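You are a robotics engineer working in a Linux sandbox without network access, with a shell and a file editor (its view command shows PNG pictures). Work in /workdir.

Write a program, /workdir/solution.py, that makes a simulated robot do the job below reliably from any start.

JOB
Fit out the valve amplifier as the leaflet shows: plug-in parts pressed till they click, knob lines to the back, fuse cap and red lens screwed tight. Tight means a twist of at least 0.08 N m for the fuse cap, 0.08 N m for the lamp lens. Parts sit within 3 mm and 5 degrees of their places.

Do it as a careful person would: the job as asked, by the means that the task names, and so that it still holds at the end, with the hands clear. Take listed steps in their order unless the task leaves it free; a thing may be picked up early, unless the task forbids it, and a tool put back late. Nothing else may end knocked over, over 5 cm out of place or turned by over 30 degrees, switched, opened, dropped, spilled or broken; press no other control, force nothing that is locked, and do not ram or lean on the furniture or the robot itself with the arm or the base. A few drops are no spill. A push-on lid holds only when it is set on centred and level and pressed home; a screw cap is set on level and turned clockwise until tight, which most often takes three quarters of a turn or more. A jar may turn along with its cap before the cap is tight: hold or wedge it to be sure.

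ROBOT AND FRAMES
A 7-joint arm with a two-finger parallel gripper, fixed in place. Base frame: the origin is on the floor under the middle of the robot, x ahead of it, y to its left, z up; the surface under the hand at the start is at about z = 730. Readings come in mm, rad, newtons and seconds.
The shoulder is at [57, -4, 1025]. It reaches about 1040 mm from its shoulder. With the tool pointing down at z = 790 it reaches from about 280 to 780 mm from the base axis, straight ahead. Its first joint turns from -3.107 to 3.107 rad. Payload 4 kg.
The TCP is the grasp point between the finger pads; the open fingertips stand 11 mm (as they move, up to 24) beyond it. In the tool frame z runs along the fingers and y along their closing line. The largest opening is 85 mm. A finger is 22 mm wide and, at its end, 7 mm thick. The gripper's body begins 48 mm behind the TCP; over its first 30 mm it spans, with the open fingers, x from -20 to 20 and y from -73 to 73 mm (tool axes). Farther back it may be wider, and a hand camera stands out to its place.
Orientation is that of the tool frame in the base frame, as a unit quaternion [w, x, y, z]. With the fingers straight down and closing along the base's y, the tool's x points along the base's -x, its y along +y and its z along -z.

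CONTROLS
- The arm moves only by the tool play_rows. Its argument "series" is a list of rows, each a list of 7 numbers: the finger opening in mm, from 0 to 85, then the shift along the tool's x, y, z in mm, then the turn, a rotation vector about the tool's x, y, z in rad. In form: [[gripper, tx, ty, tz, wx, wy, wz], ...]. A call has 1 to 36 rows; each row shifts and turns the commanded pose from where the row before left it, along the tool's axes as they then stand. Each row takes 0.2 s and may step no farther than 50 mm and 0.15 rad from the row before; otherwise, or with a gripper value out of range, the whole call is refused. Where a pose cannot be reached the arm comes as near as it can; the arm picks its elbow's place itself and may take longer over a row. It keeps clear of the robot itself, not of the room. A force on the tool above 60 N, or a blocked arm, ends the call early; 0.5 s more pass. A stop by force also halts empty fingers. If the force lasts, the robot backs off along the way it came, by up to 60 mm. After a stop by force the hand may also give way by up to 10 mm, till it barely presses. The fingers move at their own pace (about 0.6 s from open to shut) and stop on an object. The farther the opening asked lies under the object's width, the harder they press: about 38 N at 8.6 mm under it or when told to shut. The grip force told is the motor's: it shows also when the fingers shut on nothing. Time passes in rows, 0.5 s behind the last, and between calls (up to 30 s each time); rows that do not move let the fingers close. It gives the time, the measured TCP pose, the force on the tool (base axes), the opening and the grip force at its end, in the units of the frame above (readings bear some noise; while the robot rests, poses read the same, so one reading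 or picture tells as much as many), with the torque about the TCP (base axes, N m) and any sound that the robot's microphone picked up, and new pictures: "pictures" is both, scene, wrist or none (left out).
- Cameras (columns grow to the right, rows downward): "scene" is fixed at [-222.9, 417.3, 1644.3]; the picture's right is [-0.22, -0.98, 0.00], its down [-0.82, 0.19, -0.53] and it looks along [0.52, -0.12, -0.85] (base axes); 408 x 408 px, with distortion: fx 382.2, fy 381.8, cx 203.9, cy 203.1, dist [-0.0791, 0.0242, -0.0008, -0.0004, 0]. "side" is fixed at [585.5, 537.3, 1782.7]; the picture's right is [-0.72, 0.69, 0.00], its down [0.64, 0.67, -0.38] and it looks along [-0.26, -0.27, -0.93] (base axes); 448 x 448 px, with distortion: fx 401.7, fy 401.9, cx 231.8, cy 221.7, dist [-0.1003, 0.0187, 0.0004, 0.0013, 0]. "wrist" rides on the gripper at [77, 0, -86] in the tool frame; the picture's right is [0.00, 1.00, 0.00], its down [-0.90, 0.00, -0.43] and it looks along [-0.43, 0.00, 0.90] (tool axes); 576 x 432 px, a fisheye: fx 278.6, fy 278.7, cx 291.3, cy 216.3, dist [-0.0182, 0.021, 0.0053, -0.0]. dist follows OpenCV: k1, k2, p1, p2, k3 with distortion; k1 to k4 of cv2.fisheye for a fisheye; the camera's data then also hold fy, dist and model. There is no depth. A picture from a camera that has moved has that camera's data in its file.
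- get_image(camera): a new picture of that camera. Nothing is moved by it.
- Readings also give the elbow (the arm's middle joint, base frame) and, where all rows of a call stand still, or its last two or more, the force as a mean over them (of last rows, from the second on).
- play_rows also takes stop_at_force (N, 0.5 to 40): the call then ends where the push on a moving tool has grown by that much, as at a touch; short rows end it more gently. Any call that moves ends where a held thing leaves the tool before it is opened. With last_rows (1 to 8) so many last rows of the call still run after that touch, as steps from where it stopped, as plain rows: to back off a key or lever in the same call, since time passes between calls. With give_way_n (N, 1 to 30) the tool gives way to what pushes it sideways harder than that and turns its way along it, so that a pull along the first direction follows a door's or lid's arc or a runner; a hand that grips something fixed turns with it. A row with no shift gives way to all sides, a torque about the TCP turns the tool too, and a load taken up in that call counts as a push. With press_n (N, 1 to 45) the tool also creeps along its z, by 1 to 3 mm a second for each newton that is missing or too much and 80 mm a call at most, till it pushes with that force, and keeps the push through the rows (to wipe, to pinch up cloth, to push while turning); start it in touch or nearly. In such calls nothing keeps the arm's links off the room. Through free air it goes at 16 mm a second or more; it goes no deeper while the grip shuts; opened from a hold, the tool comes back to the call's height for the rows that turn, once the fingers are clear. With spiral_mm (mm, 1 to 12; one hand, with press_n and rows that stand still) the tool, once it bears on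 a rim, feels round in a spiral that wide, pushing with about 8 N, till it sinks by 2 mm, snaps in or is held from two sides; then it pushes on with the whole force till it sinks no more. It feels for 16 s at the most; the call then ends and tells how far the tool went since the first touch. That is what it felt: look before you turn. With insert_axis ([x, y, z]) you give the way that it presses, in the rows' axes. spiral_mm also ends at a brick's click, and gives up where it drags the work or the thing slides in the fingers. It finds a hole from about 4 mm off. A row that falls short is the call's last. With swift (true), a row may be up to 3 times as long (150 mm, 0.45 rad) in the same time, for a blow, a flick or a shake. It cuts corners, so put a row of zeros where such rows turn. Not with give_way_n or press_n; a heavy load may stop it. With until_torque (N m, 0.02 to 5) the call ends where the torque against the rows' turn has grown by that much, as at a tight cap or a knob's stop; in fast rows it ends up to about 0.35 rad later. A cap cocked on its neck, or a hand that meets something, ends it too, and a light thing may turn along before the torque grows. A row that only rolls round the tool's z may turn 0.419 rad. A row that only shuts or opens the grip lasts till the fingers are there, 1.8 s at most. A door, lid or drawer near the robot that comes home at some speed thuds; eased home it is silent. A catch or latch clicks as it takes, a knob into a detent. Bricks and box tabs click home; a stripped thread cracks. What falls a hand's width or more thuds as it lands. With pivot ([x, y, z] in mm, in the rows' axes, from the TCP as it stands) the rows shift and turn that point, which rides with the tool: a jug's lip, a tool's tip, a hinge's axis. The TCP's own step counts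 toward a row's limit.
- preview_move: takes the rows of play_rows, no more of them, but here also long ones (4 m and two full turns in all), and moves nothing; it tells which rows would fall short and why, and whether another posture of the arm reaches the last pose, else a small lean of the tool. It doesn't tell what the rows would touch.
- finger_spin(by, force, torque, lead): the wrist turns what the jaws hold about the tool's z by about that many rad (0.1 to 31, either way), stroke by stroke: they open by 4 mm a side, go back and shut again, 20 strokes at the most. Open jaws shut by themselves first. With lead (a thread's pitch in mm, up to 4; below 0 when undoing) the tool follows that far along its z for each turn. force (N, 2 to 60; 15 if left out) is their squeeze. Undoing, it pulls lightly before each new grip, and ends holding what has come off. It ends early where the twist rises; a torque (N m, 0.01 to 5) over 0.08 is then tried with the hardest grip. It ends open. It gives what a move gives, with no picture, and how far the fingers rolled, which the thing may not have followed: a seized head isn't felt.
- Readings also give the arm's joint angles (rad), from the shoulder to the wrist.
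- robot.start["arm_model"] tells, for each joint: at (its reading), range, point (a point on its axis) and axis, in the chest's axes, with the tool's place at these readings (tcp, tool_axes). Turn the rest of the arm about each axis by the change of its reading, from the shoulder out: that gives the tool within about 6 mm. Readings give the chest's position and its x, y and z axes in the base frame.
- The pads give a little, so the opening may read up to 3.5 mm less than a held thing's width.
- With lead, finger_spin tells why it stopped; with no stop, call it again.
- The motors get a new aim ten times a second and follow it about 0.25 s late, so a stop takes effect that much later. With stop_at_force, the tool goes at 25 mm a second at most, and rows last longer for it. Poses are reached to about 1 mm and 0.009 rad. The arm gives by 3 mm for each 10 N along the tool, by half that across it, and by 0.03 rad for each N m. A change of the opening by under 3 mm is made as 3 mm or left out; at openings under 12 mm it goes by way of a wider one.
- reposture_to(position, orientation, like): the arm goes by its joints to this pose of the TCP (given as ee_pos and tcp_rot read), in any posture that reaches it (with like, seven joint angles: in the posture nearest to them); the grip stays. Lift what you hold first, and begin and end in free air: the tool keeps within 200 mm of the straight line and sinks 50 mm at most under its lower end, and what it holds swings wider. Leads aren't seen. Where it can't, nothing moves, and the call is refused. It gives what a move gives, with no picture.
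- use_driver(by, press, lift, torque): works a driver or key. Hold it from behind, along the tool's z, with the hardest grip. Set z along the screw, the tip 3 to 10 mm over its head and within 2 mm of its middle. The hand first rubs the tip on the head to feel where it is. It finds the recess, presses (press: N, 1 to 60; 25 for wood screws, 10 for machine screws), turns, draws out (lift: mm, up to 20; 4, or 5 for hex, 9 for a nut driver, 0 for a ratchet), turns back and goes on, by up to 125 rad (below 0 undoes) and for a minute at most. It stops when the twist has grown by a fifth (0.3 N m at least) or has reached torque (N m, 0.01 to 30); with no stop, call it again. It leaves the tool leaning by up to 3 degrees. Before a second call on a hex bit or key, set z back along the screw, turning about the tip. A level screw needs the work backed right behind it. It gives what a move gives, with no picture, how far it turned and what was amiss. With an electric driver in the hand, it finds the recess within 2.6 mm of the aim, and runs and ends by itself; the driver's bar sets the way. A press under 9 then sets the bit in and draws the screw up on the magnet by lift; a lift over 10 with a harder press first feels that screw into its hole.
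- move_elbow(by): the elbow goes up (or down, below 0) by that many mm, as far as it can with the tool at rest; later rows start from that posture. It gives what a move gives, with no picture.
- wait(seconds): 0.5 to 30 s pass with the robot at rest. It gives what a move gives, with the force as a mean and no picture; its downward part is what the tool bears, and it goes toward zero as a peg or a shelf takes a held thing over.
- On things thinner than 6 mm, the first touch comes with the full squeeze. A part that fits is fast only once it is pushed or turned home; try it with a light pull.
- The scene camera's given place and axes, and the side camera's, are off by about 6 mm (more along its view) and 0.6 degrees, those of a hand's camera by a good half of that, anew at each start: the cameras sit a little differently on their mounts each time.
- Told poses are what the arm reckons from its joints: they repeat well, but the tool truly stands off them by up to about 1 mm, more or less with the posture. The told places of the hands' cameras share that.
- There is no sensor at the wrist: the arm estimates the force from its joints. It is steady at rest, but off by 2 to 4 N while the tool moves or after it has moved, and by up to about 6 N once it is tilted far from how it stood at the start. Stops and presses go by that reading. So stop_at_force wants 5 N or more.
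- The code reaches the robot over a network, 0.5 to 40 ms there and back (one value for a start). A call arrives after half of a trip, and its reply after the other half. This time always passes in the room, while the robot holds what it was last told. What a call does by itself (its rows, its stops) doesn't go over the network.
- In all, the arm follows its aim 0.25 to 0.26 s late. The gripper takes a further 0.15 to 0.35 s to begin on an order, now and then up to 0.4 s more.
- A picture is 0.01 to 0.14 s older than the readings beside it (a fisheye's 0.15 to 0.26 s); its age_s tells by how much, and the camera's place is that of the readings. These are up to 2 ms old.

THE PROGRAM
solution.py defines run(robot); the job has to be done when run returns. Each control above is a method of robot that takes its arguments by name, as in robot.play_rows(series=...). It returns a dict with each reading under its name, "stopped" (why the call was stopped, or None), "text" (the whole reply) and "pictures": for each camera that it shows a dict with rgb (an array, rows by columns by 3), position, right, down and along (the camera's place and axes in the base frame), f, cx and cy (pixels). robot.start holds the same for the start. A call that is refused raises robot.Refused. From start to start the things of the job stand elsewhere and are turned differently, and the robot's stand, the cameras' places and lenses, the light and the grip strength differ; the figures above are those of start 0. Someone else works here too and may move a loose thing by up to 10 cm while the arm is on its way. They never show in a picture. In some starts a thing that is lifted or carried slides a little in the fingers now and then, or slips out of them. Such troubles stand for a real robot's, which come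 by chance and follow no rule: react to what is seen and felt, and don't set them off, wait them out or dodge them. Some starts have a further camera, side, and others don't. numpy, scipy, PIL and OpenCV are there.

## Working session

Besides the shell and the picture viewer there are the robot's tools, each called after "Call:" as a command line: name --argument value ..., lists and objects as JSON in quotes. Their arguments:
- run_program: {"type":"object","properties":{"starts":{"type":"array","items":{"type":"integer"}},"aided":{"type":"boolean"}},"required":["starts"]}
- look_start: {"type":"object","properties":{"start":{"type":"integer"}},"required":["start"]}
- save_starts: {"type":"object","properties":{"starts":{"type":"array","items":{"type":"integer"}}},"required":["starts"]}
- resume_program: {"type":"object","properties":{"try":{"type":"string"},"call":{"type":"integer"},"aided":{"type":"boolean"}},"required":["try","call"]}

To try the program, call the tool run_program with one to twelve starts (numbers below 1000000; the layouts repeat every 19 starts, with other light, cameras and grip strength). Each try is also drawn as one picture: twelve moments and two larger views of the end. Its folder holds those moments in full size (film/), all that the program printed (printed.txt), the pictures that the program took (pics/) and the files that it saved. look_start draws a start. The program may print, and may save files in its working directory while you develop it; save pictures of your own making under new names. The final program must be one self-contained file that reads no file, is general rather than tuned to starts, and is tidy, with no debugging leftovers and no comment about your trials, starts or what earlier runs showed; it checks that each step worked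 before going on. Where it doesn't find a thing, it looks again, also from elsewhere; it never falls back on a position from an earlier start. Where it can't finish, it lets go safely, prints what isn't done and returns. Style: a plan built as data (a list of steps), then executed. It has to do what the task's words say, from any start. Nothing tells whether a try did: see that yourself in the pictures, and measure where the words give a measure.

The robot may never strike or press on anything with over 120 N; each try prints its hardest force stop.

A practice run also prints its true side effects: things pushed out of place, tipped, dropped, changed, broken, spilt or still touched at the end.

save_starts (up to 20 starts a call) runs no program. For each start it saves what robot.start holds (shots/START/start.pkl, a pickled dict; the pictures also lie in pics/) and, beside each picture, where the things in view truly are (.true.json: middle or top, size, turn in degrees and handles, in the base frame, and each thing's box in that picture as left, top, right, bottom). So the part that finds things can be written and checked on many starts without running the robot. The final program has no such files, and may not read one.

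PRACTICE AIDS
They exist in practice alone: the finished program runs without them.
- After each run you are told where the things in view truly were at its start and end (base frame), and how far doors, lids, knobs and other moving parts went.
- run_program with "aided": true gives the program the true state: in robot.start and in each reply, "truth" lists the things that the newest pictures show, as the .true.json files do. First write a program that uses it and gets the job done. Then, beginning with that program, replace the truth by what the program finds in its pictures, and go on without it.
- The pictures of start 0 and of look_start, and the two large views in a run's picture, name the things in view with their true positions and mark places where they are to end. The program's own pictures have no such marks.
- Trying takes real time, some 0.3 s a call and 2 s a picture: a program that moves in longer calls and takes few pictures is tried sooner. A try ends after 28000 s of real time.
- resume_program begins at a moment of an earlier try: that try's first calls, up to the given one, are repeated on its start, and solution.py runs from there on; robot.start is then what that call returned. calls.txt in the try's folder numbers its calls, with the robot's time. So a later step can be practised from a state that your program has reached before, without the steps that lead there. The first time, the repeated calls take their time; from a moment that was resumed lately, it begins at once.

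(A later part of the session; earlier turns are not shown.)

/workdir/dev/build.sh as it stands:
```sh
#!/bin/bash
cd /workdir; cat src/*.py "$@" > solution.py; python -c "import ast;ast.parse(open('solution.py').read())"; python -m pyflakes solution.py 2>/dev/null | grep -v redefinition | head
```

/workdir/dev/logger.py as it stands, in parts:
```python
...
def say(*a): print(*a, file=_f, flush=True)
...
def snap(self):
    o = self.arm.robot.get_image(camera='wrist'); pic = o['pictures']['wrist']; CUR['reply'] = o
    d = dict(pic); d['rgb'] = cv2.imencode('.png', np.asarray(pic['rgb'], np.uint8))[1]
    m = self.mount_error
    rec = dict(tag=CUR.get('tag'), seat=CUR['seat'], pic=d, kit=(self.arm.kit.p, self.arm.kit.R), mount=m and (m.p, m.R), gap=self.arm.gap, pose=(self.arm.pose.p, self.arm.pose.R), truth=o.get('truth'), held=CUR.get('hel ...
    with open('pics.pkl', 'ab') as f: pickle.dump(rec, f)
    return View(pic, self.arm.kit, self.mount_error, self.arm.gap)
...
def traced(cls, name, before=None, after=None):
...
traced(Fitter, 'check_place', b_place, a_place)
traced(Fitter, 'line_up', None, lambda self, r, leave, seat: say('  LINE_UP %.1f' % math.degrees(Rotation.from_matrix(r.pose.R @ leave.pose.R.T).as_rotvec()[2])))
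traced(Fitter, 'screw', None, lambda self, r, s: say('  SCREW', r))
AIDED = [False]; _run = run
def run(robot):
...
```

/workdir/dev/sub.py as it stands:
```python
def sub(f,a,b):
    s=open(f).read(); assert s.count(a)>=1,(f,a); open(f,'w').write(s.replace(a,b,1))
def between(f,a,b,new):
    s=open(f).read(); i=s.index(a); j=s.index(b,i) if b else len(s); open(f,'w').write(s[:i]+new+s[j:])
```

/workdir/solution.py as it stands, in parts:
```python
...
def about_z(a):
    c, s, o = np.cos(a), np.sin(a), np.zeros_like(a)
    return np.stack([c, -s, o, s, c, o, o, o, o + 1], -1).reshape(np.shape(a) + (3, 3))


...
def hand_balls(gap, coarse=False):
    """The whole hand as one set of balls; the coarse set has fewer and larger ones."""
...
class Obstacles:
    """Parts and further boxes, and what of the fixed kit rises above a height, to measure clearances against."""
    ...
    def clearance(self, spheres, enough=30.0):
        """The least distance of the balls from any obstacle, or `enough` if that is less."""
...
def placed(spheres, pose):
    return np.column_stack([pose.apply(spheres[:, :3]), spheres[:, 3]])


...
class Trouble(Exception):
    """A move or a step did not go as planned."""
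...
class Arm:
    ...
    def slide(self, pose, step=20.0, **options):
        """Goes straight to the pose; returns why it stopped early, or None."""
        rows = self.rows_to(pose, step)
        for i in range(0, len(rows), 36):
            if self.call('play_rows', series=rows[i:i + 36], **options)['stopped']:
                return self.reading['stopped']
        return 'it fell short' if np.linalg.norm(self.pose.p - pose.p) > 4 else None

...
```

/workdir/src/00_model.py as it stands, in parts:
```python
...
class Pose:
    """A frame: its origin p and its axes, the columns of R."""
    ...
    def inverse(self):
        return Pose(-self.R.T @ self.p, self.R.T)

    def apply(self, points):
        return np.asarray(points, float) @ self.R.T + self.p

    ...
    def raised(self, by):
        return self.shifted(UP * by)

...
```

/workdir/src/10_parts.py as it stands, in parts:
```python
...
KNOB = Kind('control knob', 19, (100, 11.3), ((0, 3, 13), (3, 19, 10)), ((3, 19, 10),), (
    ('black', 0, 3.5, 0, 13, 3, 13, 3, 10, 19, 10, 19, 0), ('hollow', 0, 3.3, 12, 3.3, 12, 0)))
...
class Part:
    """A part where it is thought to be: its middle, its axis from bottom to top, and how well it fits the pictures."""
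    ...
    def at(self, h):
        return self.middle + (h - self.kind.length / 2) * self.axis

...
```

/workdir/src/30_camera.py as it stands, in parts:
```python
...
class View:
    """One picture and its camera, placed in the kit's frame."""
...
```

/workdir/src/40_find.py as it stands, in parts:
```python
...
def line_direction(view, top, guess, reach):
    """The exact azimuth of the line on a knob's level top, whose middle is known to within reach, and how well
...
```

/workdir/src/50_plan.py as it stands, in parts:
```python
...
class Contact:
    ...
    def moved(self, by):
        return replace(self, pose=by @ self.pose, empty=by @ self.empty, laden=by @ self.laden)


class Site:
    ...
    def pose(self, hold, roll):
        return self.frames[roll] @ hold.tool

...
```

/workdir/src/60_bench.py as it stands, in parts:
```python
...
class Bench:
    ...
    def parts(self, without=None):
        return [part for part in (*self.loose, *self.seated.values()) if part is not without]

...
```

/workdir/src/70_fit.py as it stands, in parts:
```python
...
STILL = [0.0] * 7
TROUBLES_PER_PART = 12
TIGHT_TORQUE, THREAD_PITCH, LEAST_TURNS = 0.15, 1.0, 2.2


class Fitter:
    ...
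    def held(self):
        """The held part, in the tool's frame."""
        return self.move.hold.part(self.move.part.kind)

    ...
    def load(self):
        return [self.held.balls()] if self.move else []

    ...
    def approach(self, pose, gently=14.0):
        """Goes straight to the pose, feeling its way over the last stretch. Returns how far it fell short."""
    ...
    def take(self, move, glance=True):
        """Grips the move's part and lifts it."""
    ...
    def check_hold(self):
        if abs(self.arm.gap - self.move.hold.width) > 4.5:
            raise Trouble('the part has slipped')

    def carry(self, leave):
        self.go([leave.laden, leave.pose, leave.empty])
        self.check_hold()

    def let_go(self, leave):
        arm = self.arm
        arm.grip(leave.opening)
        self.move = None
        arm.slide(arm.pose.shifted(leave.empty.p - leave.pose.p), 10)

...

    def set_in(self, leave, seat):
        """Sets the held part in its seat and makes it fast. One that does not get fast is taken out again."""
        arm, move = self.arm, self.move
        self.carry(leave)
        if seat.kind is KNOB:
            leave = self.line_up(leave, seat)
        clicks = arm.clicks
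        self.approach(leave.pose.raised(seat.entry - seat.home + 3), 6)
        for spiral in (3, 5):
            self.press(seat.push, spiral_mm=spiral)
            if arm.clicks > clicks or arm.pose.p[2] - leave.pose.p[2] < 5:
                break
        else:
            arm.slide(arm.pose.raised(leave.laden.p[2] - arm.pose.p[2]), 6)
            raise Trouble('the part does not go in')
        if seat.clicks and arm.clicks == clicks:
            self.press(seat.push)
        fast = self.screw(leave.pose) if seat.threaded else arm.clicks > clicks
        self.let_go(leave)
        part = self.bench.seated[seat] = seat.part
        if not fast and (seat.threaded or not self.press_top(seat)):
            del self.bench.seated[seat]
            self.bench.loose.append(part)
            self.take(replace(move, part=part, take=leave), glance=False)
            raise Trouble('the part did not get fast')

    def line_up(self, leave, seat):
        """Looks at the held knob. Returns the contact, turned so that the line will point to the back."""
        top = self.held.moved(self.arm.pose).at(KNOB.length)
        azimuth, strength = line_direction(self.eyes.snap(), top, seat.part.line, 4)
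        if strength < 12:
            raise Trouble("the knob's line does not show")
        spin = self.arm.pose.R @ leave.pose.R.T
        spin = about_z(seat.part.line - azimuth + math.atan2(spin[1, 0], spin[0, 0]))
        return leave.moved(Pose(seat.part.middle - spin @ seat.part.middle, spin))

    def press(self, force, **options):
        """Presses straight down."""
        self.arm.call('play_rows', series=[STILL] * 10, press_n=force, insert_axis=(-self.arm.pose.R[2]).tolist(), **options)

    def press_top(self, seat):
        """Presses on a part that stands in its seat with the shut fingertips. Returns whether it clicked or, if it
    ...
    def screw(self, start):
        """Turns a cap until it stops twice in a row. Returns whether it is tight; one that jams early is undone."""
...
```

```bash
cd /workdir && sed -n 1,260p src/40_find.py
```

```text
# ---------------------------------------------------------------- finding parts

MAT_COLOUR = np.array([71.0, 93.0, 77.0])
# Each material is a few blobs in (brightness, warmth, pinkness): their share, middle and spread, all in hundredths.
COLOURS = {
    'mat': ((96, 443, -4, -22, 16, 2, 2), (4, 403, 0, -20, 32, 4, 3)),
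    'table': ((62, 520, 16, -7, 13, 3, 2), (26, 539, 10, -10, 11, 3, 2), (12, 546, 2, -13, 10, 4, 3)),
    'rack': ((66, 522, 24, -10, 12, 3, 2), (26, 533, 16, -9, 11, 4, 3), (8, 487, 23, -8, 16, 4, 2)),
    'chassis': ((96, 532, 6, -6, 11, 2, 2), (4, 455, 10, -6, 33, 3, 2)),
    'rack side': ((60, 502, 23, -9, 20, 3, 2), (40, 523, 20, -10, 11, 4, 3)),
    'chassis side': ((84, 471, 9, -9, 15, 3, 2), (16, 417, 8, -14, 24, 8, 4)),
    'hole': ((64, 405, 31, -14, 24, 11, 4), (36, 412, 3, -15, 14, 4, 3)),
    'blue': ((59, 448, -42, 7, 17, 6, 2), (41, 456, -22, 3, 41, 13, 5)),
    'stripe': ((100, 492, -17, 4, 24, 6, 2),),
    'red': ((57, 404, 71, 54, 24, 8, 8), (43, 428, 41, 27, 38, 12, 13)),
    'brown': ((81, 443, 25, 0, 25, 11, 6), (19, 384, 56, -5, 31, 5, 4)),
    'black': ((44, 427, 0, -1, 32, 2, 2), (39, 371, 1, -12, 52, 4, 6), (17, 415, 19, -6, 39, 8, 3)),
    'hollow': ((59, 444, 0, -2, 55, 3, 3), (41, 346, 4, -8, 44, 5, 9)),
    'metal': ((47, 501, 1, -1, 19, 3, 2), (35, 544, -4, -1, 14, 3, 2), (18, 455, 5, -8, 29, 8, 5)),
    'brass': ((68, 439, 38, -26, 33, 15, 6), (32, 496, 23, -14, 26, 7, 4)),
    'frosted': ((82, 509, 6, -6, 16, 4, 2), (18, 468, 3, -12, 17, 2, 3)),
    'plate': ((53, 427, -1, -3, 20, 3, 3), (27, 428, 8, -4, 32, 6, 3), (20, 467, -4, -1, 30, 3, 2)),
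    'getter': ((51, 451, 0, -3, 33, 5, 3), (31, 467, 14, -8, 30, 4, 3), (18, 414, -2, -14, 19, 3, 4)),
    'stem': ((100, 454, 14, -9, 32, 8, 4),),
    'mica': ((68, 462, 5, -5, 29, 6, 3), (32, 434, 0, -6, 21, 3, 3)),
    'pins': ((38, 506, 10, -6, 24, 4, 3), (34, 475, 1, -4, 43, 5, 3), (29, 450, -2, -10, 26, 3, 5)),
    'glass': ((43, 426, -2, -14, 17, 3, 4), (35, 495, 14, -8, 20, 5, 2), (22, 450, 11, -8, 28, 9, 3)),
    'dark red': ((100, 350, 55, 40, 30, 15, 15),),
}
GROUNDS = ('table', 'mat', 'rack', 'chassis', 'rack side', 'chassis side', 'hole')
PLAIN_GROUND = ((75, 0, 0, 0, 4, 1.5, 1.5), (21, -6, 0, 0, 11, 2.2, 2), (4, -35, 1, 0, 25, 3, 3))  # against its own mean
MATERIALS = [name for name in COLOURS if name not in GROUNDS] + ['mirror', 'outside']
STENCIL_ANGLES = np.radians(np.arange(0, 180.1, 7.5))
SPOTS, EDGES = 192, 96
LEAST_SCORE = 0.4


@dataclass
class Stencil:
    """What a kind looks like from each of the STENCIL_ANGLES to its axis. Points are given along the axis, toward
    the camera and sideways, from the part's middle."""
    spots: np.ndarray
    materials: np.ndarray
    area: np.ndarray
    edges: np.ndarray
    tangents: np.ndarray


def draw_kind(kind, angle, pixel=0.5):
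    """Draws a kind as seen from this angle to its axis: its spots, their materials, its area, its edges."""
    to_picture = np.array([[math.sin(angle), -math.cos(angle), 0], [0, 0, 1], [math.cos(angle), math.sin(angle), 0]])
    surface, material, edges = [], [], []
    for name, *line in kind.skin:
        line = np.reshape(line, (-1, 2)) - [kind.length / 2, 0]
        for a, b in zip(line, line[1:]):
            h, r = np.linspace(a, b, 2 + int(np.linalg.norm(b - a) / (0.7 * pixel))).T[:, :, None]
            t = np.linspace(0, math.pi, 2 + int(max(a[1], b[1]) * math.pi / (0.7 * pixel)))
            surface.append(np.stack([h + 0 * t, r * np.cos(t), r * np.sin(t)], axis=-1).reshape(-1, 3))
            dh, dr = unit(b - a)
            grazing = np.abs(dh * np.cos(t) * math.sin(angle) - dr * math.cos(angle)) + 0 * h < 0.6
            material.append(np.where(grazing & (name == 'metal'), MATERIALS.index('mirror'), MATERIALS.index(name)).ravel())
            slope = (b[1] - a[1]) * math.cos(angle) / ((b[0] - a[0]) * math.sin(angle) + 1e-9)
            if abs(slope) < 1 and a[0] != b[0]:
                ends = [np.array([h, r * slope, r * math.sqrt(1 - slope ** 2)]) for h, r in (a, b)]
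                count = 1 + int(abs(b[0] - a[0]) * math.sin(angle) / 1.5)
                edges += [[*(ends[0] + (ends[1] - ends[0]) * (i + 0.5) / count), *unit(ends[1] - ends[0])] for i in range(count)]
        for h, r in line[line[:, 1] > 0]:
            for t in (np.arange(int(2 * r)) + 0.5) * math.pi / int(2 * r):
                tangent = np.array([0, -math.sin(t), math.cos(t)])
                if np.linalg.norm((to_picture @ tangent)[:2]) > 0.4:
                    edges.append([h, r * math.cos(t), r * math.sin(t), *tangent])
    surface, material, edges = np.vstack(surface), np.concatenate(material), np.array(edges)
    flat = surface @ to_picture.T
    offset, outside = int((kind.length / 2 + 28) / pixel), MATERIALS.index('outside')

    def cell(p):
        return np.rint(p[:, 0] / pixel).astype(int) + offset, np.abs(np.rint(p[:, 1] / pixel)).astype(int)

    depth = flat[:, 2] - 1000 * (material == MATERIALS.index('glass'))
    order = np.argsort(depth)
    shown = np.full((2 * offset, 60), -1)
    shown[cell(flat[order])] = order
    label = np.where(shown >= 0, material[shown], outside)
    away = cv2.distanceTransform((shown < 0).astype(np.uint8), cv2.DIST_L2, 5) * pixel
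    rows, columns = np.nonzero((away == 0) | ((away > 1.2) & (away < 3)))
    order = np.lexsort((columns * (-1) ** (rows // 6), rows // 6, label[rows, columns]))
    pick = order[((np.arange(SPOTS) + 0.5) / SPOTS * len(order)).astype(int)]
    rows, columns = rows[pick], columns[pick]
    _, nearest = cKDTree(flat[::7, :2]).query(np.column_stack([rows - offset, columns]) * pixel)
    spot_depth = np.where(shown[rows, columns] >= 0, flat[shown[rows, columns], 2], flat[::7][nearest, 2])
    spots = np.column_stack([(rows - offset) * pixel, columns * pixel * (-1) ** np.arange(SPOTS), spot_depth]) @ to_picture

    at, normal = edges[:, :3] @ to_picture.T, unit((edges[:, 3:] @ to_picture.T)[:, 1::-1] * [1, -1])
    sides = [cell(at[:, :2] + normal * step) for step in (0.8, -0.8)]
    behind = np.minimum(*[np.where(shown[side] >= 0, depth[shown[side]], -1000) for side in sides])
    edges = edges[(label[sides[0]] != label[sides[1]]) & (behind < at[:, 2] + 2.5)]
    edges = edges[np.linspace(0, len(edges) - 1, EDGES // 2).astype(int)]
    edges = np.vstack([edges, edges * [1, 1, -1, 1, 1, -1]])
    return spots, label[rows, columns], 2 * (shown >= 0).sum() * pixel ** 2, edges[:, :3], edges[:, 3:]


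@functools.lru_cache(maxsize=None)
def stencil(kind):
    columns = [np.array(column) for column in zip(*(draw_kind(kind, angle) for angle in STENCIL_ANGLES))]
    return Stencil(*(column if column.dtype.kind == 'i' else column.astype(np.float32) for column in columns))


def surfaces_seen(view):
    """For each pixel: how far away the fixed kit is, and which of the GROUNDS shows there (-1 for anything else)."""
    height, width = view.free.shape
    rays = view.rays(grid(np.arange(0.5, width, 2), np.arange(0.5, height, 2), 0)[..., :2])
    reach, which = first_surface(view.eye, view.eye + rays)
    reach = np.minimum(reach, 2000)
    hit = view.eye + rays * reach[..., None]
    ground = np.where((which < 4) & (hit[..., 0] < OTHER_THINGS[0][0]), which, -1)
    side = hit[..., 2] < BLOCK_HI[np.clip(which, 0, 3), 2] - 0.01
    ground = np.where(side & (ground >= 0), np.array([-1, 1, 4, 5])[np.clip(which, 0, 3)], ground)
    for x, y, radius in RACK_HOLES:
        ground[(which == 2) & (np.hypot(hit[..., 0] - x, hit[..., 1] - y) < radius)] = 6
    for s in SOCKETS:
        for z in (CHASSIS_TOP, (CHASSIS_TOP + s.rim) / 2, s.rim):
            toward = np.array([s.x, s.y, z]) - view.eye
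            ground[rays @ toward > math.sqrt(max(toward @ toward - (s.outer + 4) ** 2, 0))] = -1
    reach = cv2.dilate(reach.astype(np.float32), np.ones((3, 3)))
    return [cv2.resize(image.astype(np.float32), (width, height), interpolation=cv2.INTER_NEAREST) for image in (reach, ground)]


def blob_density(features, blobs):
    total = 0
    for share, *shape in blobs:
        t = 1 / (1 + sum(((f - m) / s) ** 2 for f, m, s in zip(features, shape, shape[3:])) / 10)
        total = total + 1e4 * share / math.prod(shape[3:]) * (t * t * t) ** 2
    return total


def local_mean(images, weight):
    """The images' weighted means over some 40 pixels around each pixel."""
    def spread(image):
        small = cv2.resize(image, None, fx=1 / 8, fy=1 / 8, interpolation=cv2.INTER_AREA)
        return cv2.GaussianBlur(small, (0, 0), 2.2) + 0.002 * small.mean()
    total = spread(weight) + 1e-12
    return np.stack([cv2.resize(spread(image * weight) / total, weight.shape[::-1]) for image in images])


class Evidence:
    """For each pixel of a view: how much likelier each material is there than the bare kit, and its edges."""

    def __init__(self, view):
        self.view = view
        depth, ground = surfaces_seen(view)
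        self.depth = depth * (view.free > 0)
        self.colour = np.log(cv2.GaussianBlur(view.rgb, (0, 0), 0.6) * self.balance(view, ground) + 6)
        r, g, b = np.moveaxis(100 * self.colour, -1, 0)
        self.features = features = np.stack([(r + g + b) / 3, (r - b) / 2, (r + b) / 2 - g])
        density = {name: blob_density(features, blobs) for name, blobs in COLOURS.items()}
        anything = sum(density.values()) / len(density)
        for i, name in enumerate(GROUNDS[:4]):
            here = (ground == i) * view.free
            if here.sum() > 500:
                for _ in range(2):
                    share = density[name] / (density[name] + 3 * anything + 100)
                    density[name] = blob_density(features - local_mean(features, here * share), PLAIN_GROUND)
        shows = [cv2.dilate((ground == i).astype(np.uint8), np.ones((4, 4), np.uint8)) for i in range(-1, len(GROUNDS))]
        room = (depth > 1000) * view.free
        unknown = np.where(room, 0.6 * anything + 0.3 * blob_density(features - local_mean(features, room), PLAIN_GROUND), 1.5 * anything)
        bare = np.maximum.reduce([unknown * shows[0]] + [density[name] * mask for name, mask in zip(GROUNDS, shows[1:])])
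        density['mirror'] = 0.6 * bare + 0.7 * density['metal'] + 0.2 * density['glass']
        for name in ('glass', 'stem', 'pins', 'mica'):
            density[name] = density[name] + 0.25 * bare
        bare = bare + anything * np.where(sum(shows) > 1, 0.8, 0.15).astype(np.float32) + 3
        odds = [np.log((density[name] + 3) / bare).clip(-3, 4) / 3 for name in MATERIALS[:-1]]
        self.foreground = np.maximum.reduce(odds) * view.free
        self.odds = np.stack(odds + [0.25 - 0.7 * np.maximum(self.foreground, 0)]).astype(np.float32)
        dx, dy = (cv2.Sobel(self.colour, cv2.CV_32F, *order, scale=1 / 8) for order in ((1, 0), (0, 1)))
        self.tensor = np.dstack([(dx * dx).mean(axis=2), (dx * dy).mean(axis=2), (dy * dy).mean(axis=2)])

    @staticmethod
    def balance(view, ground):
        """Gains that give the mat, or else the chassis or table, its usual colour."""
        for block, usual in ((1, MAT_COLOUR), (3, [207, 209, 183]), (0, [213, 200, 157])):
            pixels = view.rgb[(ground == block) & (view.free > 0)]
            if len(pixels) > 3000:
                return (usual / np.median(pixels[::5], axis=0)).astype(np.float32)
        return np.ones(3, np.float32)

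    def explain(self, part):
        """Takes away the evidence that this part accounts for."""
        mask = np.zeros(self.depth.shape, np.uint8)
        cv2.fillConvexPoly(mask, cv2.convexHull(np.rint(self.view.project(part.balls()[:, :3])).astype(np.int32)), 1)
        mask = cv2.dilate(mask, np.ones((3, 3), np.uint8)) > 0
        self.odds[:-1, mask] = np.minimum(self.odds[:-1, mask], 0)
        self.odds[-1, mask] = self.foreground[mask] = 0
        self.tensor[mask] *= 0.05

    def worth(self, points):
        """How well this view shows these places."""
        distance = np.linalg.norm(points - self.view.eye, axis=-1)
        return (sample(self.depth, self.view.project(points)) > distance - 3) * (200 / distance) ** 3

    def rate(self, kind, middles, axes, stride=1, sharp=True, like=None):
        """For many poses of a kind: how well each fits the picture, what share of it shows, and its area. If a
        pose is given that they are all like, they share its stencil."""
        view, shape = self.view, stencil(kind)
        toward = view.eye - middles
        distance = np.linalg.norm(toward, axis=1, keepdims=True)
        cosine = np.clip((axes * toward).sum(axis=1) / distance[:, 0], -1, 1)
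        front = unit(toward / distance - axes * cosine[:, None] + 1e-6)
        frames = (np.stack([axes, front, np.cross(axes, front)], axis=1) @ view.pose.R).astype(np.float32)
        centre = (-toward @ view.pose.R)[:, None].astype(np.float32)
        angle = np.arccos(cosine) if like is None else np.full(len(axes), angle_between(like.axis, view.eye - like.middle))
        index = np.rint(angle / STENCIL_ANGLES[1]).astype(int)

        def seen(points):
            own = points[index] @ frames + centre
            pixels = view.project_own(own)
            column = np.clip(pixels[..., 0] + 0.5, 0, self.depth.shape[1] - 1).astype(np.int32)
            row = np.clip(pixels[..., 1] + 0.5, 0, self.depth.shape[0] - 1).astype(np.int32)
            inside = (row > 0) & (row < self.depth.shape[0] - 1) & (column > 0) & (column < self.depth.shape[1] - 1)
            return pixels, row, column, inside & (self.depth[row, column] > np.sqrt((own * own).sum(axis=-1)) - 4)

        _, row, column, shown = seen(shape.spots[:, ::stride])
        fit = (self.odds[shape.materials[index, ::stride], row, column] * shown).mean(axis=1)
        if sharp:
            pixels, _, _, edge_shown = seen(shape.edges)
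            x, y = np.moveaxis(unit(seen(shape.edges + shape.tangents)[0] - pixels), -1, 0)
            xx, xy, yy = np.moveaxis(sample(self.tensor, pixels), -1, 0)
            strength = np.sqrt(np.maximum((xx - yy) * (y * y - x * x) - 4 * xy * x * y, 0))
            fit = fit + ((strength / (strength + 0.08) - 0.15) * edge_shown).mean(axis=1)
        return fit, shown.mean(axis=1), shape.area[index]


def best_views(evidences, point, count):
    """The views that show this place best, each with its weight."""
    worth = np.array([e.worth(point[None])[0] for e in evidences])
    order = [i for i in np.argsort(-worth)[:count] if worth[i] > 0.2 * worth.max()]
    return [(evidences[i], math.sqrt(worth[i])) for i in order]


def rate(chosen, kind, middles, axes, **options):
    """The fit of many poses over the chosen views, and the area that each accounts for."""
    total, shown, area = 0, 0, 0
    for evidence, weight in chosen:
        fit, share, size = evidence.rate(kind, middles, axes, **options)
        total, shown, area = total + weight * size * fit, shown + weight * size * np.maximum(share, 0.6), area + weight * size * share
    return total / shown, area / sum(weight for _, weight in chosen)


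@functools.lru_cache(maxsize=None)
def floor_map():
    places = grid(np.arange(-700.0, 700), np.arange(-300.0, 400), 0)
    height = np.maximum(cv2.erode(floor_height(places), np.ones((3, 3))), TABLE_TOP * (places[..., 1] > BLOCK_LO[0, 1] - 3))
    behind = (np.abs(places[..., 0]) < LEAFLET_HALF - 2) & (places[..., 1] > LEAFLET_FOOT[1] + 2)
    height[behind] = LEAFLET_FOOT[2] - (places[behind, 1] - LEAFLET_FOOT[1] - 2) * LEAFLET_NORMAL[1] / LEAFLET_NORMAL[2]
    for x, y, radius in RACK_HOLES:
        height[np.hypot(places[..., 0] - x, places[..., 1] - y) < radius + 1.5] = MAT_TOP
    return height


def hover(kind, middles, axes):
```

```bash
cd /workdir && sed -n 260,500p src/40_find.py; cat dev/x1.py; cat dev/sub.py
```

```text
def hover(kind, middles, axes):
    """How far poses of a kind are above the surfaces that would bear them (below 0: sunk into them)."""
    points = Part(kind, np.zeros(3), UP).balls()[::2, :3]
    side = unit(np.cross(axes, UP) + [1e-6, 0, 0])
    points = points @ np.stack([np.cross(side, axes), side, axes], axis=1) + middles[:, None]
    column, row = (np.clip(points[..., i] + low + 0.5, 0, size - 1).astype(int) for i, low, size in ((0, 700, 1400), (1, 300, 700)))
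    return (points[..., 2] - floor_map()[row, column]).min(axis=1)


def refine(part, chosen, spread, rounds, freedom=(1, 1, 1, 1, 1), borne=True, count=48):
    """Moves the part to where it fits the views best. Its freedom is in x, y, z, tilt and azimuth. A part that is
    borne has to touch the ground."""
    random = np.random.default_rng(1)
    start, lever = part, max(part.kind.length / 2.5, 8)
    basis, mask = np.array(across(part.axis)), np.array(freedom, float)
    mean, root = np.zeros(5), np.diag(mask * spread)

    def score(values):
        middles, axes = start.middle + values[:, :3], unit(start.axis + values[:, 3:] @ basis / lever)
        fit, _ = rate(chosen, part.kind, middles, axes, like=part)
        if borne:
            fit = fit - 0.4 * np.tanh(np.maximum(np.abs(hover(part.kind, middles, axes)) - 1, 0) / 8)
        return fit, middles, axes

    for _ in range(rounds):
        noise = random.standard_normal((count // 2, 5))
        values = mean + np.vstack([noise, -noise]) @ root.T
        elite = values[np.argsort(-score(values)[0])[:count // 5]]
        scatter = (elite - mean).T @ (elite - mean) / len(elite)
        root = np.linalg.cholesky(0.6 * scatter + 0.3 * root @ root.T + 1e-9 * np.eye(5)) * mask[:, None]
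        mean = elite.mean(axis=0)
        (fit,), (middle,), (axis,) = score(mean[None])
        part = replace(part, middle=middle, axis=axis, score=float(fit))
    return part


def rack_places(kind):
    """The poses in which this kind stands in the holes of the rack that are made for it."""
    sunk = min(RACK_TOP - MAT_TOP, kind.drums[0][1])
    return [Part(kind, np.array([x, y, RACK_TOP - sunk + kind.length / 2]), UP)
            for x, y, radius in RACK_HOLES if 0.3 < radius - kind.drums[0][2] < 1.2 and (kind is FUSE or len(kind.drums) > 2)]


def at_rest(part):
    """The nearest pose in which the part lies flat or stands, if there is one close by."""
    kind, standing = part.kind, abs(part.axis[2]) > 0.7
    axis = UP * np.sign(part.axis[2]) if standing else heading(math.atan2(part.axis[1], part.axis[0]), math.radians(kind.rest[0]))
    height = kind.length / 2 if standing else kind.rest[1]
    middle = part.middle * [1, 1, 0] + UP * (height + min(BLOCK_HI[:4, 2], key=lambda z: abs(z + height - part.middle[2])))
    if angle_between(axis, part.axis) < 0.45 and abs(middle[2] - part.middle[2]) < 7:
        return replace(part, middle=middle, axis=axis)
    return None


def knob_line(part, chosen):
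    """The azimuth of the white line on top of an upright part, and how much brighter it is than the rest."""
    angles = np.radians(np.arange(0, 360, 2))
    spokes = part.at(part.kind.length) + np.array([heading(a) for a in angles])[:, None] * np.arange(4, 8.6, 0.5)[:, None]
    chosen = [(e, weight) for e, weight in chosen if e.worth(spokes).min() > 0]
    if not chosen:
        return 0.0, 0.0
    profile = sum(weight * sample(e.colour, e.view.project(spokes)).mean(axis=(1, 2)) for e, weight in chosen)
    profile = (profile - np.median(profile)) / sum(weight for _, weight in chosen)
    bright = np.maximum(profile - 0.5 * profile.max(), 0) * (np.cos(angles - angles[profile.argmax()]) > 0.7)
    return math.atan2(bright @ np.sin(angles), bright @ np.cos(angles)), float(profile.max())


def line_direction(view, top, guess, reach):
    """The exact azimuth of the line on a knob's level top, whose middle is known to within reach, and how well
    the line stands out."""
    grey = view.rgb.mean(axis=2)
    face = grid(np.arange(2.0 - reach, 8.1 + reach, 0.25), np.arange(-2.5 - reach, 2.6 + reach, 0.25), 0)

    def trace(azimuth):
        patch = sample(grey, view.project(top + face @ about_z(azimuth).T))
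        ridge = np.minimum(patch[6:-6] - patch[12:], patch[6:-6] - patch[:-12])
        bars = np.lib.stride_tricks.sliding_window_view(ridge, 25, axis=1)
        strength = (bars.mean(axis=2) - 0.5 * bars.std(axis=2))[4:-4]
        row, column = np.unravel_index(strength.argmax(), strength.shape)
        return strength.max(), patch[row + 4:row + 17, column:column + 25]

    azimuth = max(guess + np.radians(np.arange(-24, 25, 4)), key=lambda a: trace(a)[0])
    for _ in range(3):
        bar = trace(azimuth)[1]
        weight = np.maximum(bar - (0.7 * np.maximum(bar[0], bar[-1]) + 0.3 * bar.max(axis=0)), 0) + 1e-6
        azimuth += np.polyfit(np.arange(25), np.arange(13) @ weight / weight.sum(axis=0), 1)[0]
    return azimuth, trace(azimuth)[0]


def settle(part, evidences):
    """The part's exact pose: in the rack or resting flat if the views allow that, else leaning."""
    chosen = best_views(evidences, part.middle, 5)
    if not chosen:
        return replace(part, score=0.0)
    free = refine(part, chosen, 1.5, 8)
    options = [(free, 0.0)]
    flat = at_rest(free)
    if flat:
        alike = angle_between(flat.axis, free.axis) < 0.09 and abs(flat.middle[2] - free.middle[2]) < 3.5
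        bonus = 0.03 if flat.axis[2] < -0.9 else 0.08
        options[0] = (free, -0.2 * alike)
        options.append((refine(flat, chosen, 0.8, 5, (1, 1, 0, 0, abs(flat.axis[2]) < 0.9), count=30), bonus))
    for racked in rack_places(part.kind):
        if np.linalg.norm(racked.middle - part.middle) < 10:
            options.append((refine(racked, chosen, 0.4, 4, (1, 1, 0, 0, 0), count=30), 0.4 if part.kind is FUSE else 0.2))
    best, bonus = max(options, key=lambda option: option[0].score + option[1])
    if best.kind in (KNOB, FUSE_CAP) and best.axis[2] > 0.9:
        line, contrast = knob_line(best, chosen)
        lined = np.clip((contrast - 0.35) / 0.15, -1, 1)
        bonus += 0.2 * lined if best.kind is KNOB else -0.2 * max(lined, 0)
        best = replace(best, line=line if best.kind is KNOB and best.axis[2] > 0.9999 else None)
    return replace(best, score=best.score + bonus)


def ends_agree(part, chosen):
    """From -1 to 1: whether the end faces of a shield or fuse cap look as they should. The cap's open end and the
    shield's lid show a dark middle, and the lid mirrors the coloured ground."""
    a, b = across(part.axis)
    ring, total = np.array([a * math.cos(t) + b * math.sin(t) for t in np.arange(24) * math.pi / 12]), 0.0
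    for (evidence, _), side in itertools.product(chosen if part.kind in (SHIELD, FUSE_CAP) else (), (1, -1)):
        face, view = part.at(part.kind.length * (side > 0)), evidence.view
        if side * part.axis @ unit(view.eye - face) > 0.2 and evidence.worth(face + 8 * ring).min() > 0:
            inner, outer = (np.median([sample(f, view.project(face + ring[:, None] * np.array(radii)[:, None])).mean(axis=1)
                                       for f in evidence.features], axis=1) for radii in ((4, 5, 6), (8.5, 9.3, 10.1)))
            marked = max((outer[0] - inner[0]) / 45, math.hypot(*outer[1:]) / 12 * (part.kind is SHIELD))
            total += side * np.clip(marked - 1, -1, 1) * (1 if part.kind is SHIELD else -1)
    return float(np.clip(total, -1, 1))


def right_way_round(part, evidences):
    """The part, or the same with its ends swapped if that fits better."""
    chosen = best_views(evidences, part.middle, 5)
    swapped = settle(replace(part, axis=-part.axis, line=None), evidences)
    return max((part, swapped), key=lambda option: option.score + 0.1 * ends_agree(option, chosen))


def resting_poses(kind, places):
    """The ways in which a part can rest with its middle over these places: middles [place, way] and axes [way]."""
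    tilt, height = math.radians(kind.rest[0]), kind.rest[1]
    count = 24 if kind.length > 60 else 16
    axes = [heading(2 * math.pi * i / count, tilt) for i in range(count)] + [UP, -UP]
    heights = [height] * count + [kind.length / 2] * 2
    for tilt in (math.radians(35), math.radians(120)):
        axes += [heading(i * math.pi / 6, tilt) for i in range(12)]
        heights += [kind.length / 2 * abs(math.cos(tilt)) * 0.6 + height * 0.6] * 12
    middles = places[:, None] * [1, 1, 0] + UP * (np.maximum(floor_height(places), TABLE_TOP)[:, None] + np.array(heights))[..., None]
    return middles, np.array(axes)


def candidates(kind, evidences, places):
    """Rough poses near the places in which a part of this kind may be."""
    if kind.length > 60:
        places = places[np.rint(places[:, :2].sum(axis=1) / 4) % 2 == 0]
    worth = np.array([e.worth(places) for e in evidences])
    worth = np.sqrt(worth * (worth >= np.sort(worth, axis=0)[-min(2, len(evidences))]))
    middles, axes = resting_poses(kind, places)
    fit = np.zeros((len(places), len(axes)))
    for evidence, weight in zip(evidences, worth):
        use = np.flatnonzero(weight)
        if len(use):
            value = evidence.rate(kind, middles[use].reshape(-1, 3), np.tile(axes, (len(use), 1)), stride=5, sharp=False)[0]
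            fit[use] += value.reshape(len(use), -1) * (weight[use] / worth[:, use].sum(axis=0))[:, None]
    fit[:, -24:] -= 0.06
    found = []
    while len(found) < 80 and fit.size and fit.max() > 0.05:
        i, j = np.unravel_index(fit.argmax(), fit.shape)
        found.append(Part(kind, middles[i, j], axes[j], fit[i, j]))
        near = np.linalg.norm(places - places[i], axis=1) < max(12, kind.length * 0.3)
        fit[np.ix_(near, axes @ axes[j] > 0.5)] = 0
        fit[near] -= 0.05
    return found


def overlaps(a, b):
    """Whether two parts would reach well into each other."""
    def core(part):
        radius = min(max(r for _, _, r in part.kind.drums), part.kind.length / 2, 15)
        return np.array([part.at(h) for h in np.linspace(radius, part.kind.length - radius, 7)]), radius
    (p, r), (q, s) = core(a), core(b)
    return np.linalg.norm(p[:, None] - q, axis=-1).min() < 0.7 * (r + s)


def find_parts(evidences, wanted, area, known=()):
    """Looks for parts within the area (x from, to, y from, to), at most as many of each kind as are wanted.
    The known parts are those that are not looked for."""
    for evidence in evidences:
        for part in known:
            evidence.explain(part)
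    places = grid(np.arange(area[0], area[1], 4.0), np.arange(area[2], area[3], 4.0), 0).reshape(-1, 3)
    places[:, 2] = np.maximum(floor_height(places), TABLE_TOP) + 9
    behind_leaflet = (np.abs(places[:, 0]) < LEAFLET_HALF + 15) & (places[:, 1] > LEAFLET_FOOT[1] + 25)
    places = places[(places[:, 2] < CHASSIS_TOP + 20) & (places[:, 1] > BLOCK_LO[0, 1] - 8) & ~behind_leaflet]
    marks = [cv2.dilate(cv2.blur(e.foreground, (3, 3)), np.ones((5, 5), np.uint8)) for e in evidences]

    def marked(points, least):
        worth = np.array([e.worth(points) for e in evidences]) ** 2
        strength = np.array([sample(mark, e.view.project(points)) for e, mark in zip(evidences, marks)])
        return (worth * strength).sum(axis=0) > least * worth.sum(axis=0)

    places = places[marked(places, 0.45) | (marked(places + 54 * UP, 0.7) & marked(places + 40 * UP, 0.3))]
    wanted, found, queue, order = dict(wanted), [], [], itertools.count()

    def enter(part, stage, hope):
        """Queues a pose by how much of the pictures it may yet account for."""
        chosen = best_views(evidences, part.middle, 5)
        if chosen:
            (fit,), (size,) = rate(chosen, part.kind, part.middle[None], part.axis[None])
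            score = part.score if stage == 2 else fit + hope
            if score > LEAST_SCORE:
                heapq.heappush(queue, (-(score - 0.3) * size ** 0.7, next(order), stage, len(found), part, hope))

    for kind in [kind for kind, count in wanted.items() if count]:
        for part in candidates(kind, evidences, places) if len(places) else ():
            enter(part, 0, 0.4)
        for part in rack_places(kind):
            if area[0] < part.middle[0] < area[1] and area[2] < part.middle[1] < area[3]:
                enter(part, 1, 0.5)
    while queue:
        _, _, stage, seen, part, hope = heapq.heappop(queue)
        if not wanted[part.kind] or any(overlaps(part, other) for other in (*found, *known)):
            continue
        if any(np.linalg.norm(other.middle - part.middle) < 90 for other in found[seen:]):
            enter(part, min(stage, 1), hope)
        elif stage == 0:
            enter(refine(part, best_views(evidences, part.middle, 3), 2.5, 5, count=36), 1, 0.3)
        elif stage == 1:
            enter(settle(part, evidences), 2, hope)
        else:
            part = right_way_round(part, evidences)
            found.append(part)
            wanted[part.kind] -= 1
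            for evidence in evidences:
                evidence.explain(part)
    return found


def run(robot):
    np.set_printoptions(precision=2, suppress=True)
    arm = Arm(robot); arm.kit = kit_pose(469.9, 356.7, math.radians(-45.01)); arm.opening = 0.0
    def tell(tag):
        r = arm.reading; T = [t for t in robot.get_image(camera='wrist').get('truth') if t['name'] == 'control knob' and t['centre'][2] > 790]
        print(tag, arm.pose.p, r['wrist_force'], r['moment'], arm.gap, r['stopped'], 'heard' in r['text'] and r['text'][r['text'].find('heard'):][:20], [(t['centre'], t['yaw']) for t in T])
    tell('start'); p0 = arm.pose
    for i in range(3):
        arm.slide(Pose(p0.p, p0.R @ about_z(0.09 * (i + 1)))); tell('turn')
    arm.slide(p0); tell('back')
    for i in range(4):
        arm.slide(arm.pose.raised(5), 1, stop_at_force=35); tell('pull')
def sub(f,a,b):
    s=open(f).read(); assert s.count(a)>=1,(f,a); open(f,'w').write(s.replace(a,b,1))
def between(f,a,b,new):
    s=open(f).read(); i=s.index(a); j=s.index(b,i) if b else len(s); open(f,'w').write(s[:i]+new+s[j:])
```

```bash
cd /workdir && export OMP_NUM_THREADS=1 && cat dev/lib.py && python - <<'E'
exec(open('dev/sub.py').read())
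sub('src/40_find.py',"    grey = view.rgb.mean(axis=2)\n    face","    grey = np.log(view.rgb.mean(axis=2) + 25)\n    face")
between('src/70_fit.py','    def set_in(self','    def press(self','''    def set_in(self, leave, seat):
        """Sets the held part in its seat and makes it fast. One that does not get fast is taken out again."""
        arm, move = self.arm, self.move
        self.carry(leave)
        clicks = arm.clicks
        try:
            self.approach(leave.pose.raised(seat.entry - seat.home + 3), 6)
            leave = self.line_up(leave, seat)
            self.insert(leave, seat)
            leave = self.line_up(leave, seat)
        except Trouble:
            arm.slide(arm.pose.raised(leave.laden.p[2] - arm.pose.p[2]), 6)
            raise
        fast = self.screw(leave.pose) if seat.threaded else arm.clicks > clicks
        self.let_go(leave)
        part = self.bench.seated[seat] = seat.part
        if not fast and (seat.threaded or not self.press_top(seat)):
            del self.bench.seated[seat]
            self.bench.loose.append(part)
            self.take(replace(move, part=part, take=leave), glance=False)
            raise Trouble('the part did not get fast')

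    def insert(self, leave, seat):
        """Feels the held part into its seat and pushes it home."""
        arm, clicks = self.arm, self.arm.clicks
        for spiral in (3, 5):
            self.press(seat.push, spiral_mm=spiral)
            if arm.clicks > clicks or arm.pose.p[2] - leave.pose.p[2] < 5:
                break
        else:
            raise Trouble('the part does not go in')
        if seat.clicks and arm.clicks == clicks:
            self.press(seat.push)
        self.check_hold()

    def line_up(self, leave, seat):
        """Turns a held knob, over its shaft or on it, until its line points to the back. Returns the contact,
        turned along."""
        if seat.part.line is None:
            return leave
        arm = self.arm
        for _ in range(4):
            top = self.held.moved(arm.pose).at(KNOB.length)
            azimuth, strength = line_direction(self.eyes.snap(), top, seat.part.line, 4)
            if strength < LEAST_LINE:
                raise Trouble("the knob's line does not show")
            if abs(seat.part.line - azimuth) < LINE_TOLERANCE:
                return leave
            spin = about_z(seat.part.line - azimuth)
            correction = Pose(top - spin @ top, spin)
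            leave = leave.moved(correction)
            if Obstacles(self.bench.parts()).clearance(placed(hand_balls(round(leave.opening)), leave.pose)) < 0:
                break
            arm.slide(correction @ arm.pose)
        raise Trouble('the knob has turned too far in the fingers')

''')
sub('src/70_fit.py','TROUBLES_PER_PART = 12\n','TROUBLES_PER_PART = 12\nLEAST_LINE, LINE_TOLERANCE = 0.15, math.radians(1.5)\n')
E
dev/build.sh dev/logger.py
cat > dev/tline.py <<'E'
import sys,glob,pickle,os
sys.path.insert(0,'/workdir')
src=''.join(open(f).read() for f in sorted(glob.glob('/workdir/src/*.py')))
exec(src)
for d in sorted(sum((glob.glob('/workdir/runs/%s_start*'%r) for r in sys.argv[1:]),[])):
    if not os.path.exists(d+'/pics.pkl'): continue
    f=open(d+'/pics.pkl','rb'); out=[]; last=None
    while True:
        try: r=pickle.load(f)
        except EOFError: break
        if r['held'] and r['tag']=='hold': last=r['held']
        if r['tag']=='line_up' and last:
            pic=dict(r['pic']); pic['rgb']=cv2.imdecode(pic['rgb'],1)
            kit=Pose(*r['kit']); v=View(pic,kit,Pose(*r['mount']),r['gap'])
            top=Part(KNOB,last[1],last[2]).moved(Pose(*r['pose'])).at(19)
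            a,s=line_direction(v,top,math.pi/2,4)
            wrong=max(line_direction(v,top,math.pi/2+g,4)[1] for g in (1.0,-1.0,1.57))
            T=[t for t in r['truth'] or [] if t['name']=='control knob' and np.linalg.norm(kit.inverse().apply(t['centre'])-top)<15]
            ky=math.degrees(math.atan2(kit.R[1,0],kit.R[0,0]))
            out.append('%.1f/%s s%.2f w%.2f'%(math.degrees(a)-90,T and round(T[0]['yaw']-ky,1),s,wrong))
    print(d[-12:],' | '.join(out))
E
python dev/tline.py 01[5-9] 020
```

```text
import glob,sys,pickle,time,os
for f in sorted(glob.glob('/workdir/src/*.py')): exec(compile(open(f).read(),f,'exec'))
np.set_printoptions(precision=2,suppress=True,linewidth=200)
sys.path.insert(0,'/workdir/dev')
def load(f): return pickle.load(open(f,'rb'))
def survey(s):
    d=load(f'/workdir/data/s{s}.pkl'); kit=Pose(*d['kit']); m=Pose(*d['mount'])
    vs=[View(p,kit,m,85) for p in d['pics']]
    T=[dict(t,k=kit.inverse().apply(t['centre'])) for t in d['truth']]
    return vs,T,kit
def mosaic(vs,u0=-560,u1=560,v0=-240,v1=250,s=1.0,z=750):
    P=grid(np.arange(u0,u1,s),np.arange(v1,v0,-s),z); best=np.zeros(P.shape[:2]); out=np.zeros(P.shape,np.float32)
    for v in vs:
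        px=v.project(P); w=sample(v.free,px)*(v.eye[2]-z)/np.linalg.norm(P-v.eye,axis=-1)**1.2
        m=w>best; out[m]=sample(v.rgb,px)[m]; best[m]=w[m]
    return np.ascontiguousarray(out[:,:,::-1].clip(0,255).astype(np.uint8))
STARTS=[0,1,2,3,4,5,6,7,8,9,13,14,16,17]
ALL={CAPACITOR:2,RECTIFIER:1,POWER_VALVE:2,SMALL_VALVE:3,SHIELD:3,LAMP:1,FUSE:1,LENS:1,FUSE_CAP:1,KNOB:5}
KIND={k.name:k for k in ALL}; KIND['smoothing capacitor']=CAPACITOR
def overlay(view,parts,sc=1.0,box=None):
    im=np.ascontiguousarray(view.rgb[:,:,::-1].clip(0,255).astype(np.uint8)); o=np.zeros(2)
    if box is not None:
        c=view.project(box[0]); n=int(box[1]*view.focal[0]/np.linalg.norm(box[0]-view.eye)); im=cv2.getRectSubPix(im,(n,n),tuple(c.tolist())); o=c-(n-1)/2; sc=box[2]/n
    im=cv2.resize(im,None,fx=sc,fy=sc,interpolation=cv2.INTER_CUBIC)
    if box is not None: im=cv2.resize(im,(box[2],box[2]))
    for p in parts:
        d=unit(view.eye-p.middle); c=p.axis@d; f=unit(d-p.axis*c+1e-6); F=np.stack([p.axis,f,np.cross(p.axis,f)])
        e=stencil(p.kind).edges[int(round(np.arccos(np.clip(c,-1,1))/STENCIL_ANGLES[1]))]@F+p.middle
        for q in (view.project(e)-o+.5)*sc-.5:
            x,y=int(round(q[0])),int(round(q[1]))
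            if 0<=x<im.shape[1] and 0<=y<im.shape[0]: im[y:y+2,x:x+2]=(255,0,255)
        q=(view.project(p.at(p.kind.length))-o+.5)*sc-.5; cv2.circle(im,(int(q[0]),int(q[1])),2,(0,255,255),-1)
    return im
def sheet(ims,cols,f='v/a.png'):
    ims=list(ims)
    while len(ims)%cols: ims.append(ims[0]*0)
    cv2.imwrite('/workdir/'+f,np.vstack([np.hstack(ims[i:i+cols]) for i in range(0,len(ims),cols)]))
def tiltof(p): return np.degrees(np.arccos(np.clip(p.axis[2],-1,1)))
def records(run):
    out=[]
    with open(f'/workdir/runs/{run}/pics.pkl','rb') as f:
        while True:
            try: out.append(pickle.load(f))
            except EOFError: return out
def view_of(r):
    p=dict(r['pic']); p['rgb']=cv2.imdecode(p['rgb'],1)
    return View(p,Pose(*r['kit']),r['mount'] and Pose(*r['mount']),r['gap'])
def held_of(r): return Part(KIND[r['held'][0]],r['held'][1],r['held'][2]).moved(Pose(*r['pose']))
s/016_start3 
s/016_start8 
s/018_start3 
s/018_start8 
s/019_start0 
s/019_start1 
/019_start10 
/019_start11 
/019_start12 
/019_start14 
/019_start15 
/019_start18 
s/019_start4 
s/019_start5 
s/020_start0 
s/020_start1 
/020_start11 18.6/18.0 s0.71 w0.72 | 1.2/1.0 s0.73 w0.16 | -16.4/[] s0.71 w0.71 | 2.7/[] s0.70 w0.63 | 2.2/[] s0.66 w0.70
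s/020_start4 
```

```bash
cd /workdir && export OMP_NUM_THREADS=1 && python - <<'E'
exec(open('dev/sub.py').read())
sub('src/70_fit.py','LINE_TOLERANCE = 0.15,','LINE_TOLERANCE = 0.3,')
sub('dev/logger.py',"lambda self, r, leave, seat: say('  LINE_UP","lambda self, r, leave, seat: seat.kind is KNOB and say('  LINE_UP")
sub('dev/logger.py',"AIDED = [False]","""_ld = line_direction
def line_direction(*a):
    r = _ld(*a); say('  LINE %.1f s %.2f' % (math.degrees(r[0]) - 90, r[1])); return r
traced(Fitter, 'stroke', lambda self, c, s: say('  NOTE stroke', c.pose.p, s))
traced(Fitter, 'insert')
AIDED = [False]""")
E
dev/build.sh dev/logger.py; cp -r src data/src_bak4
```

```text
(no output)
```

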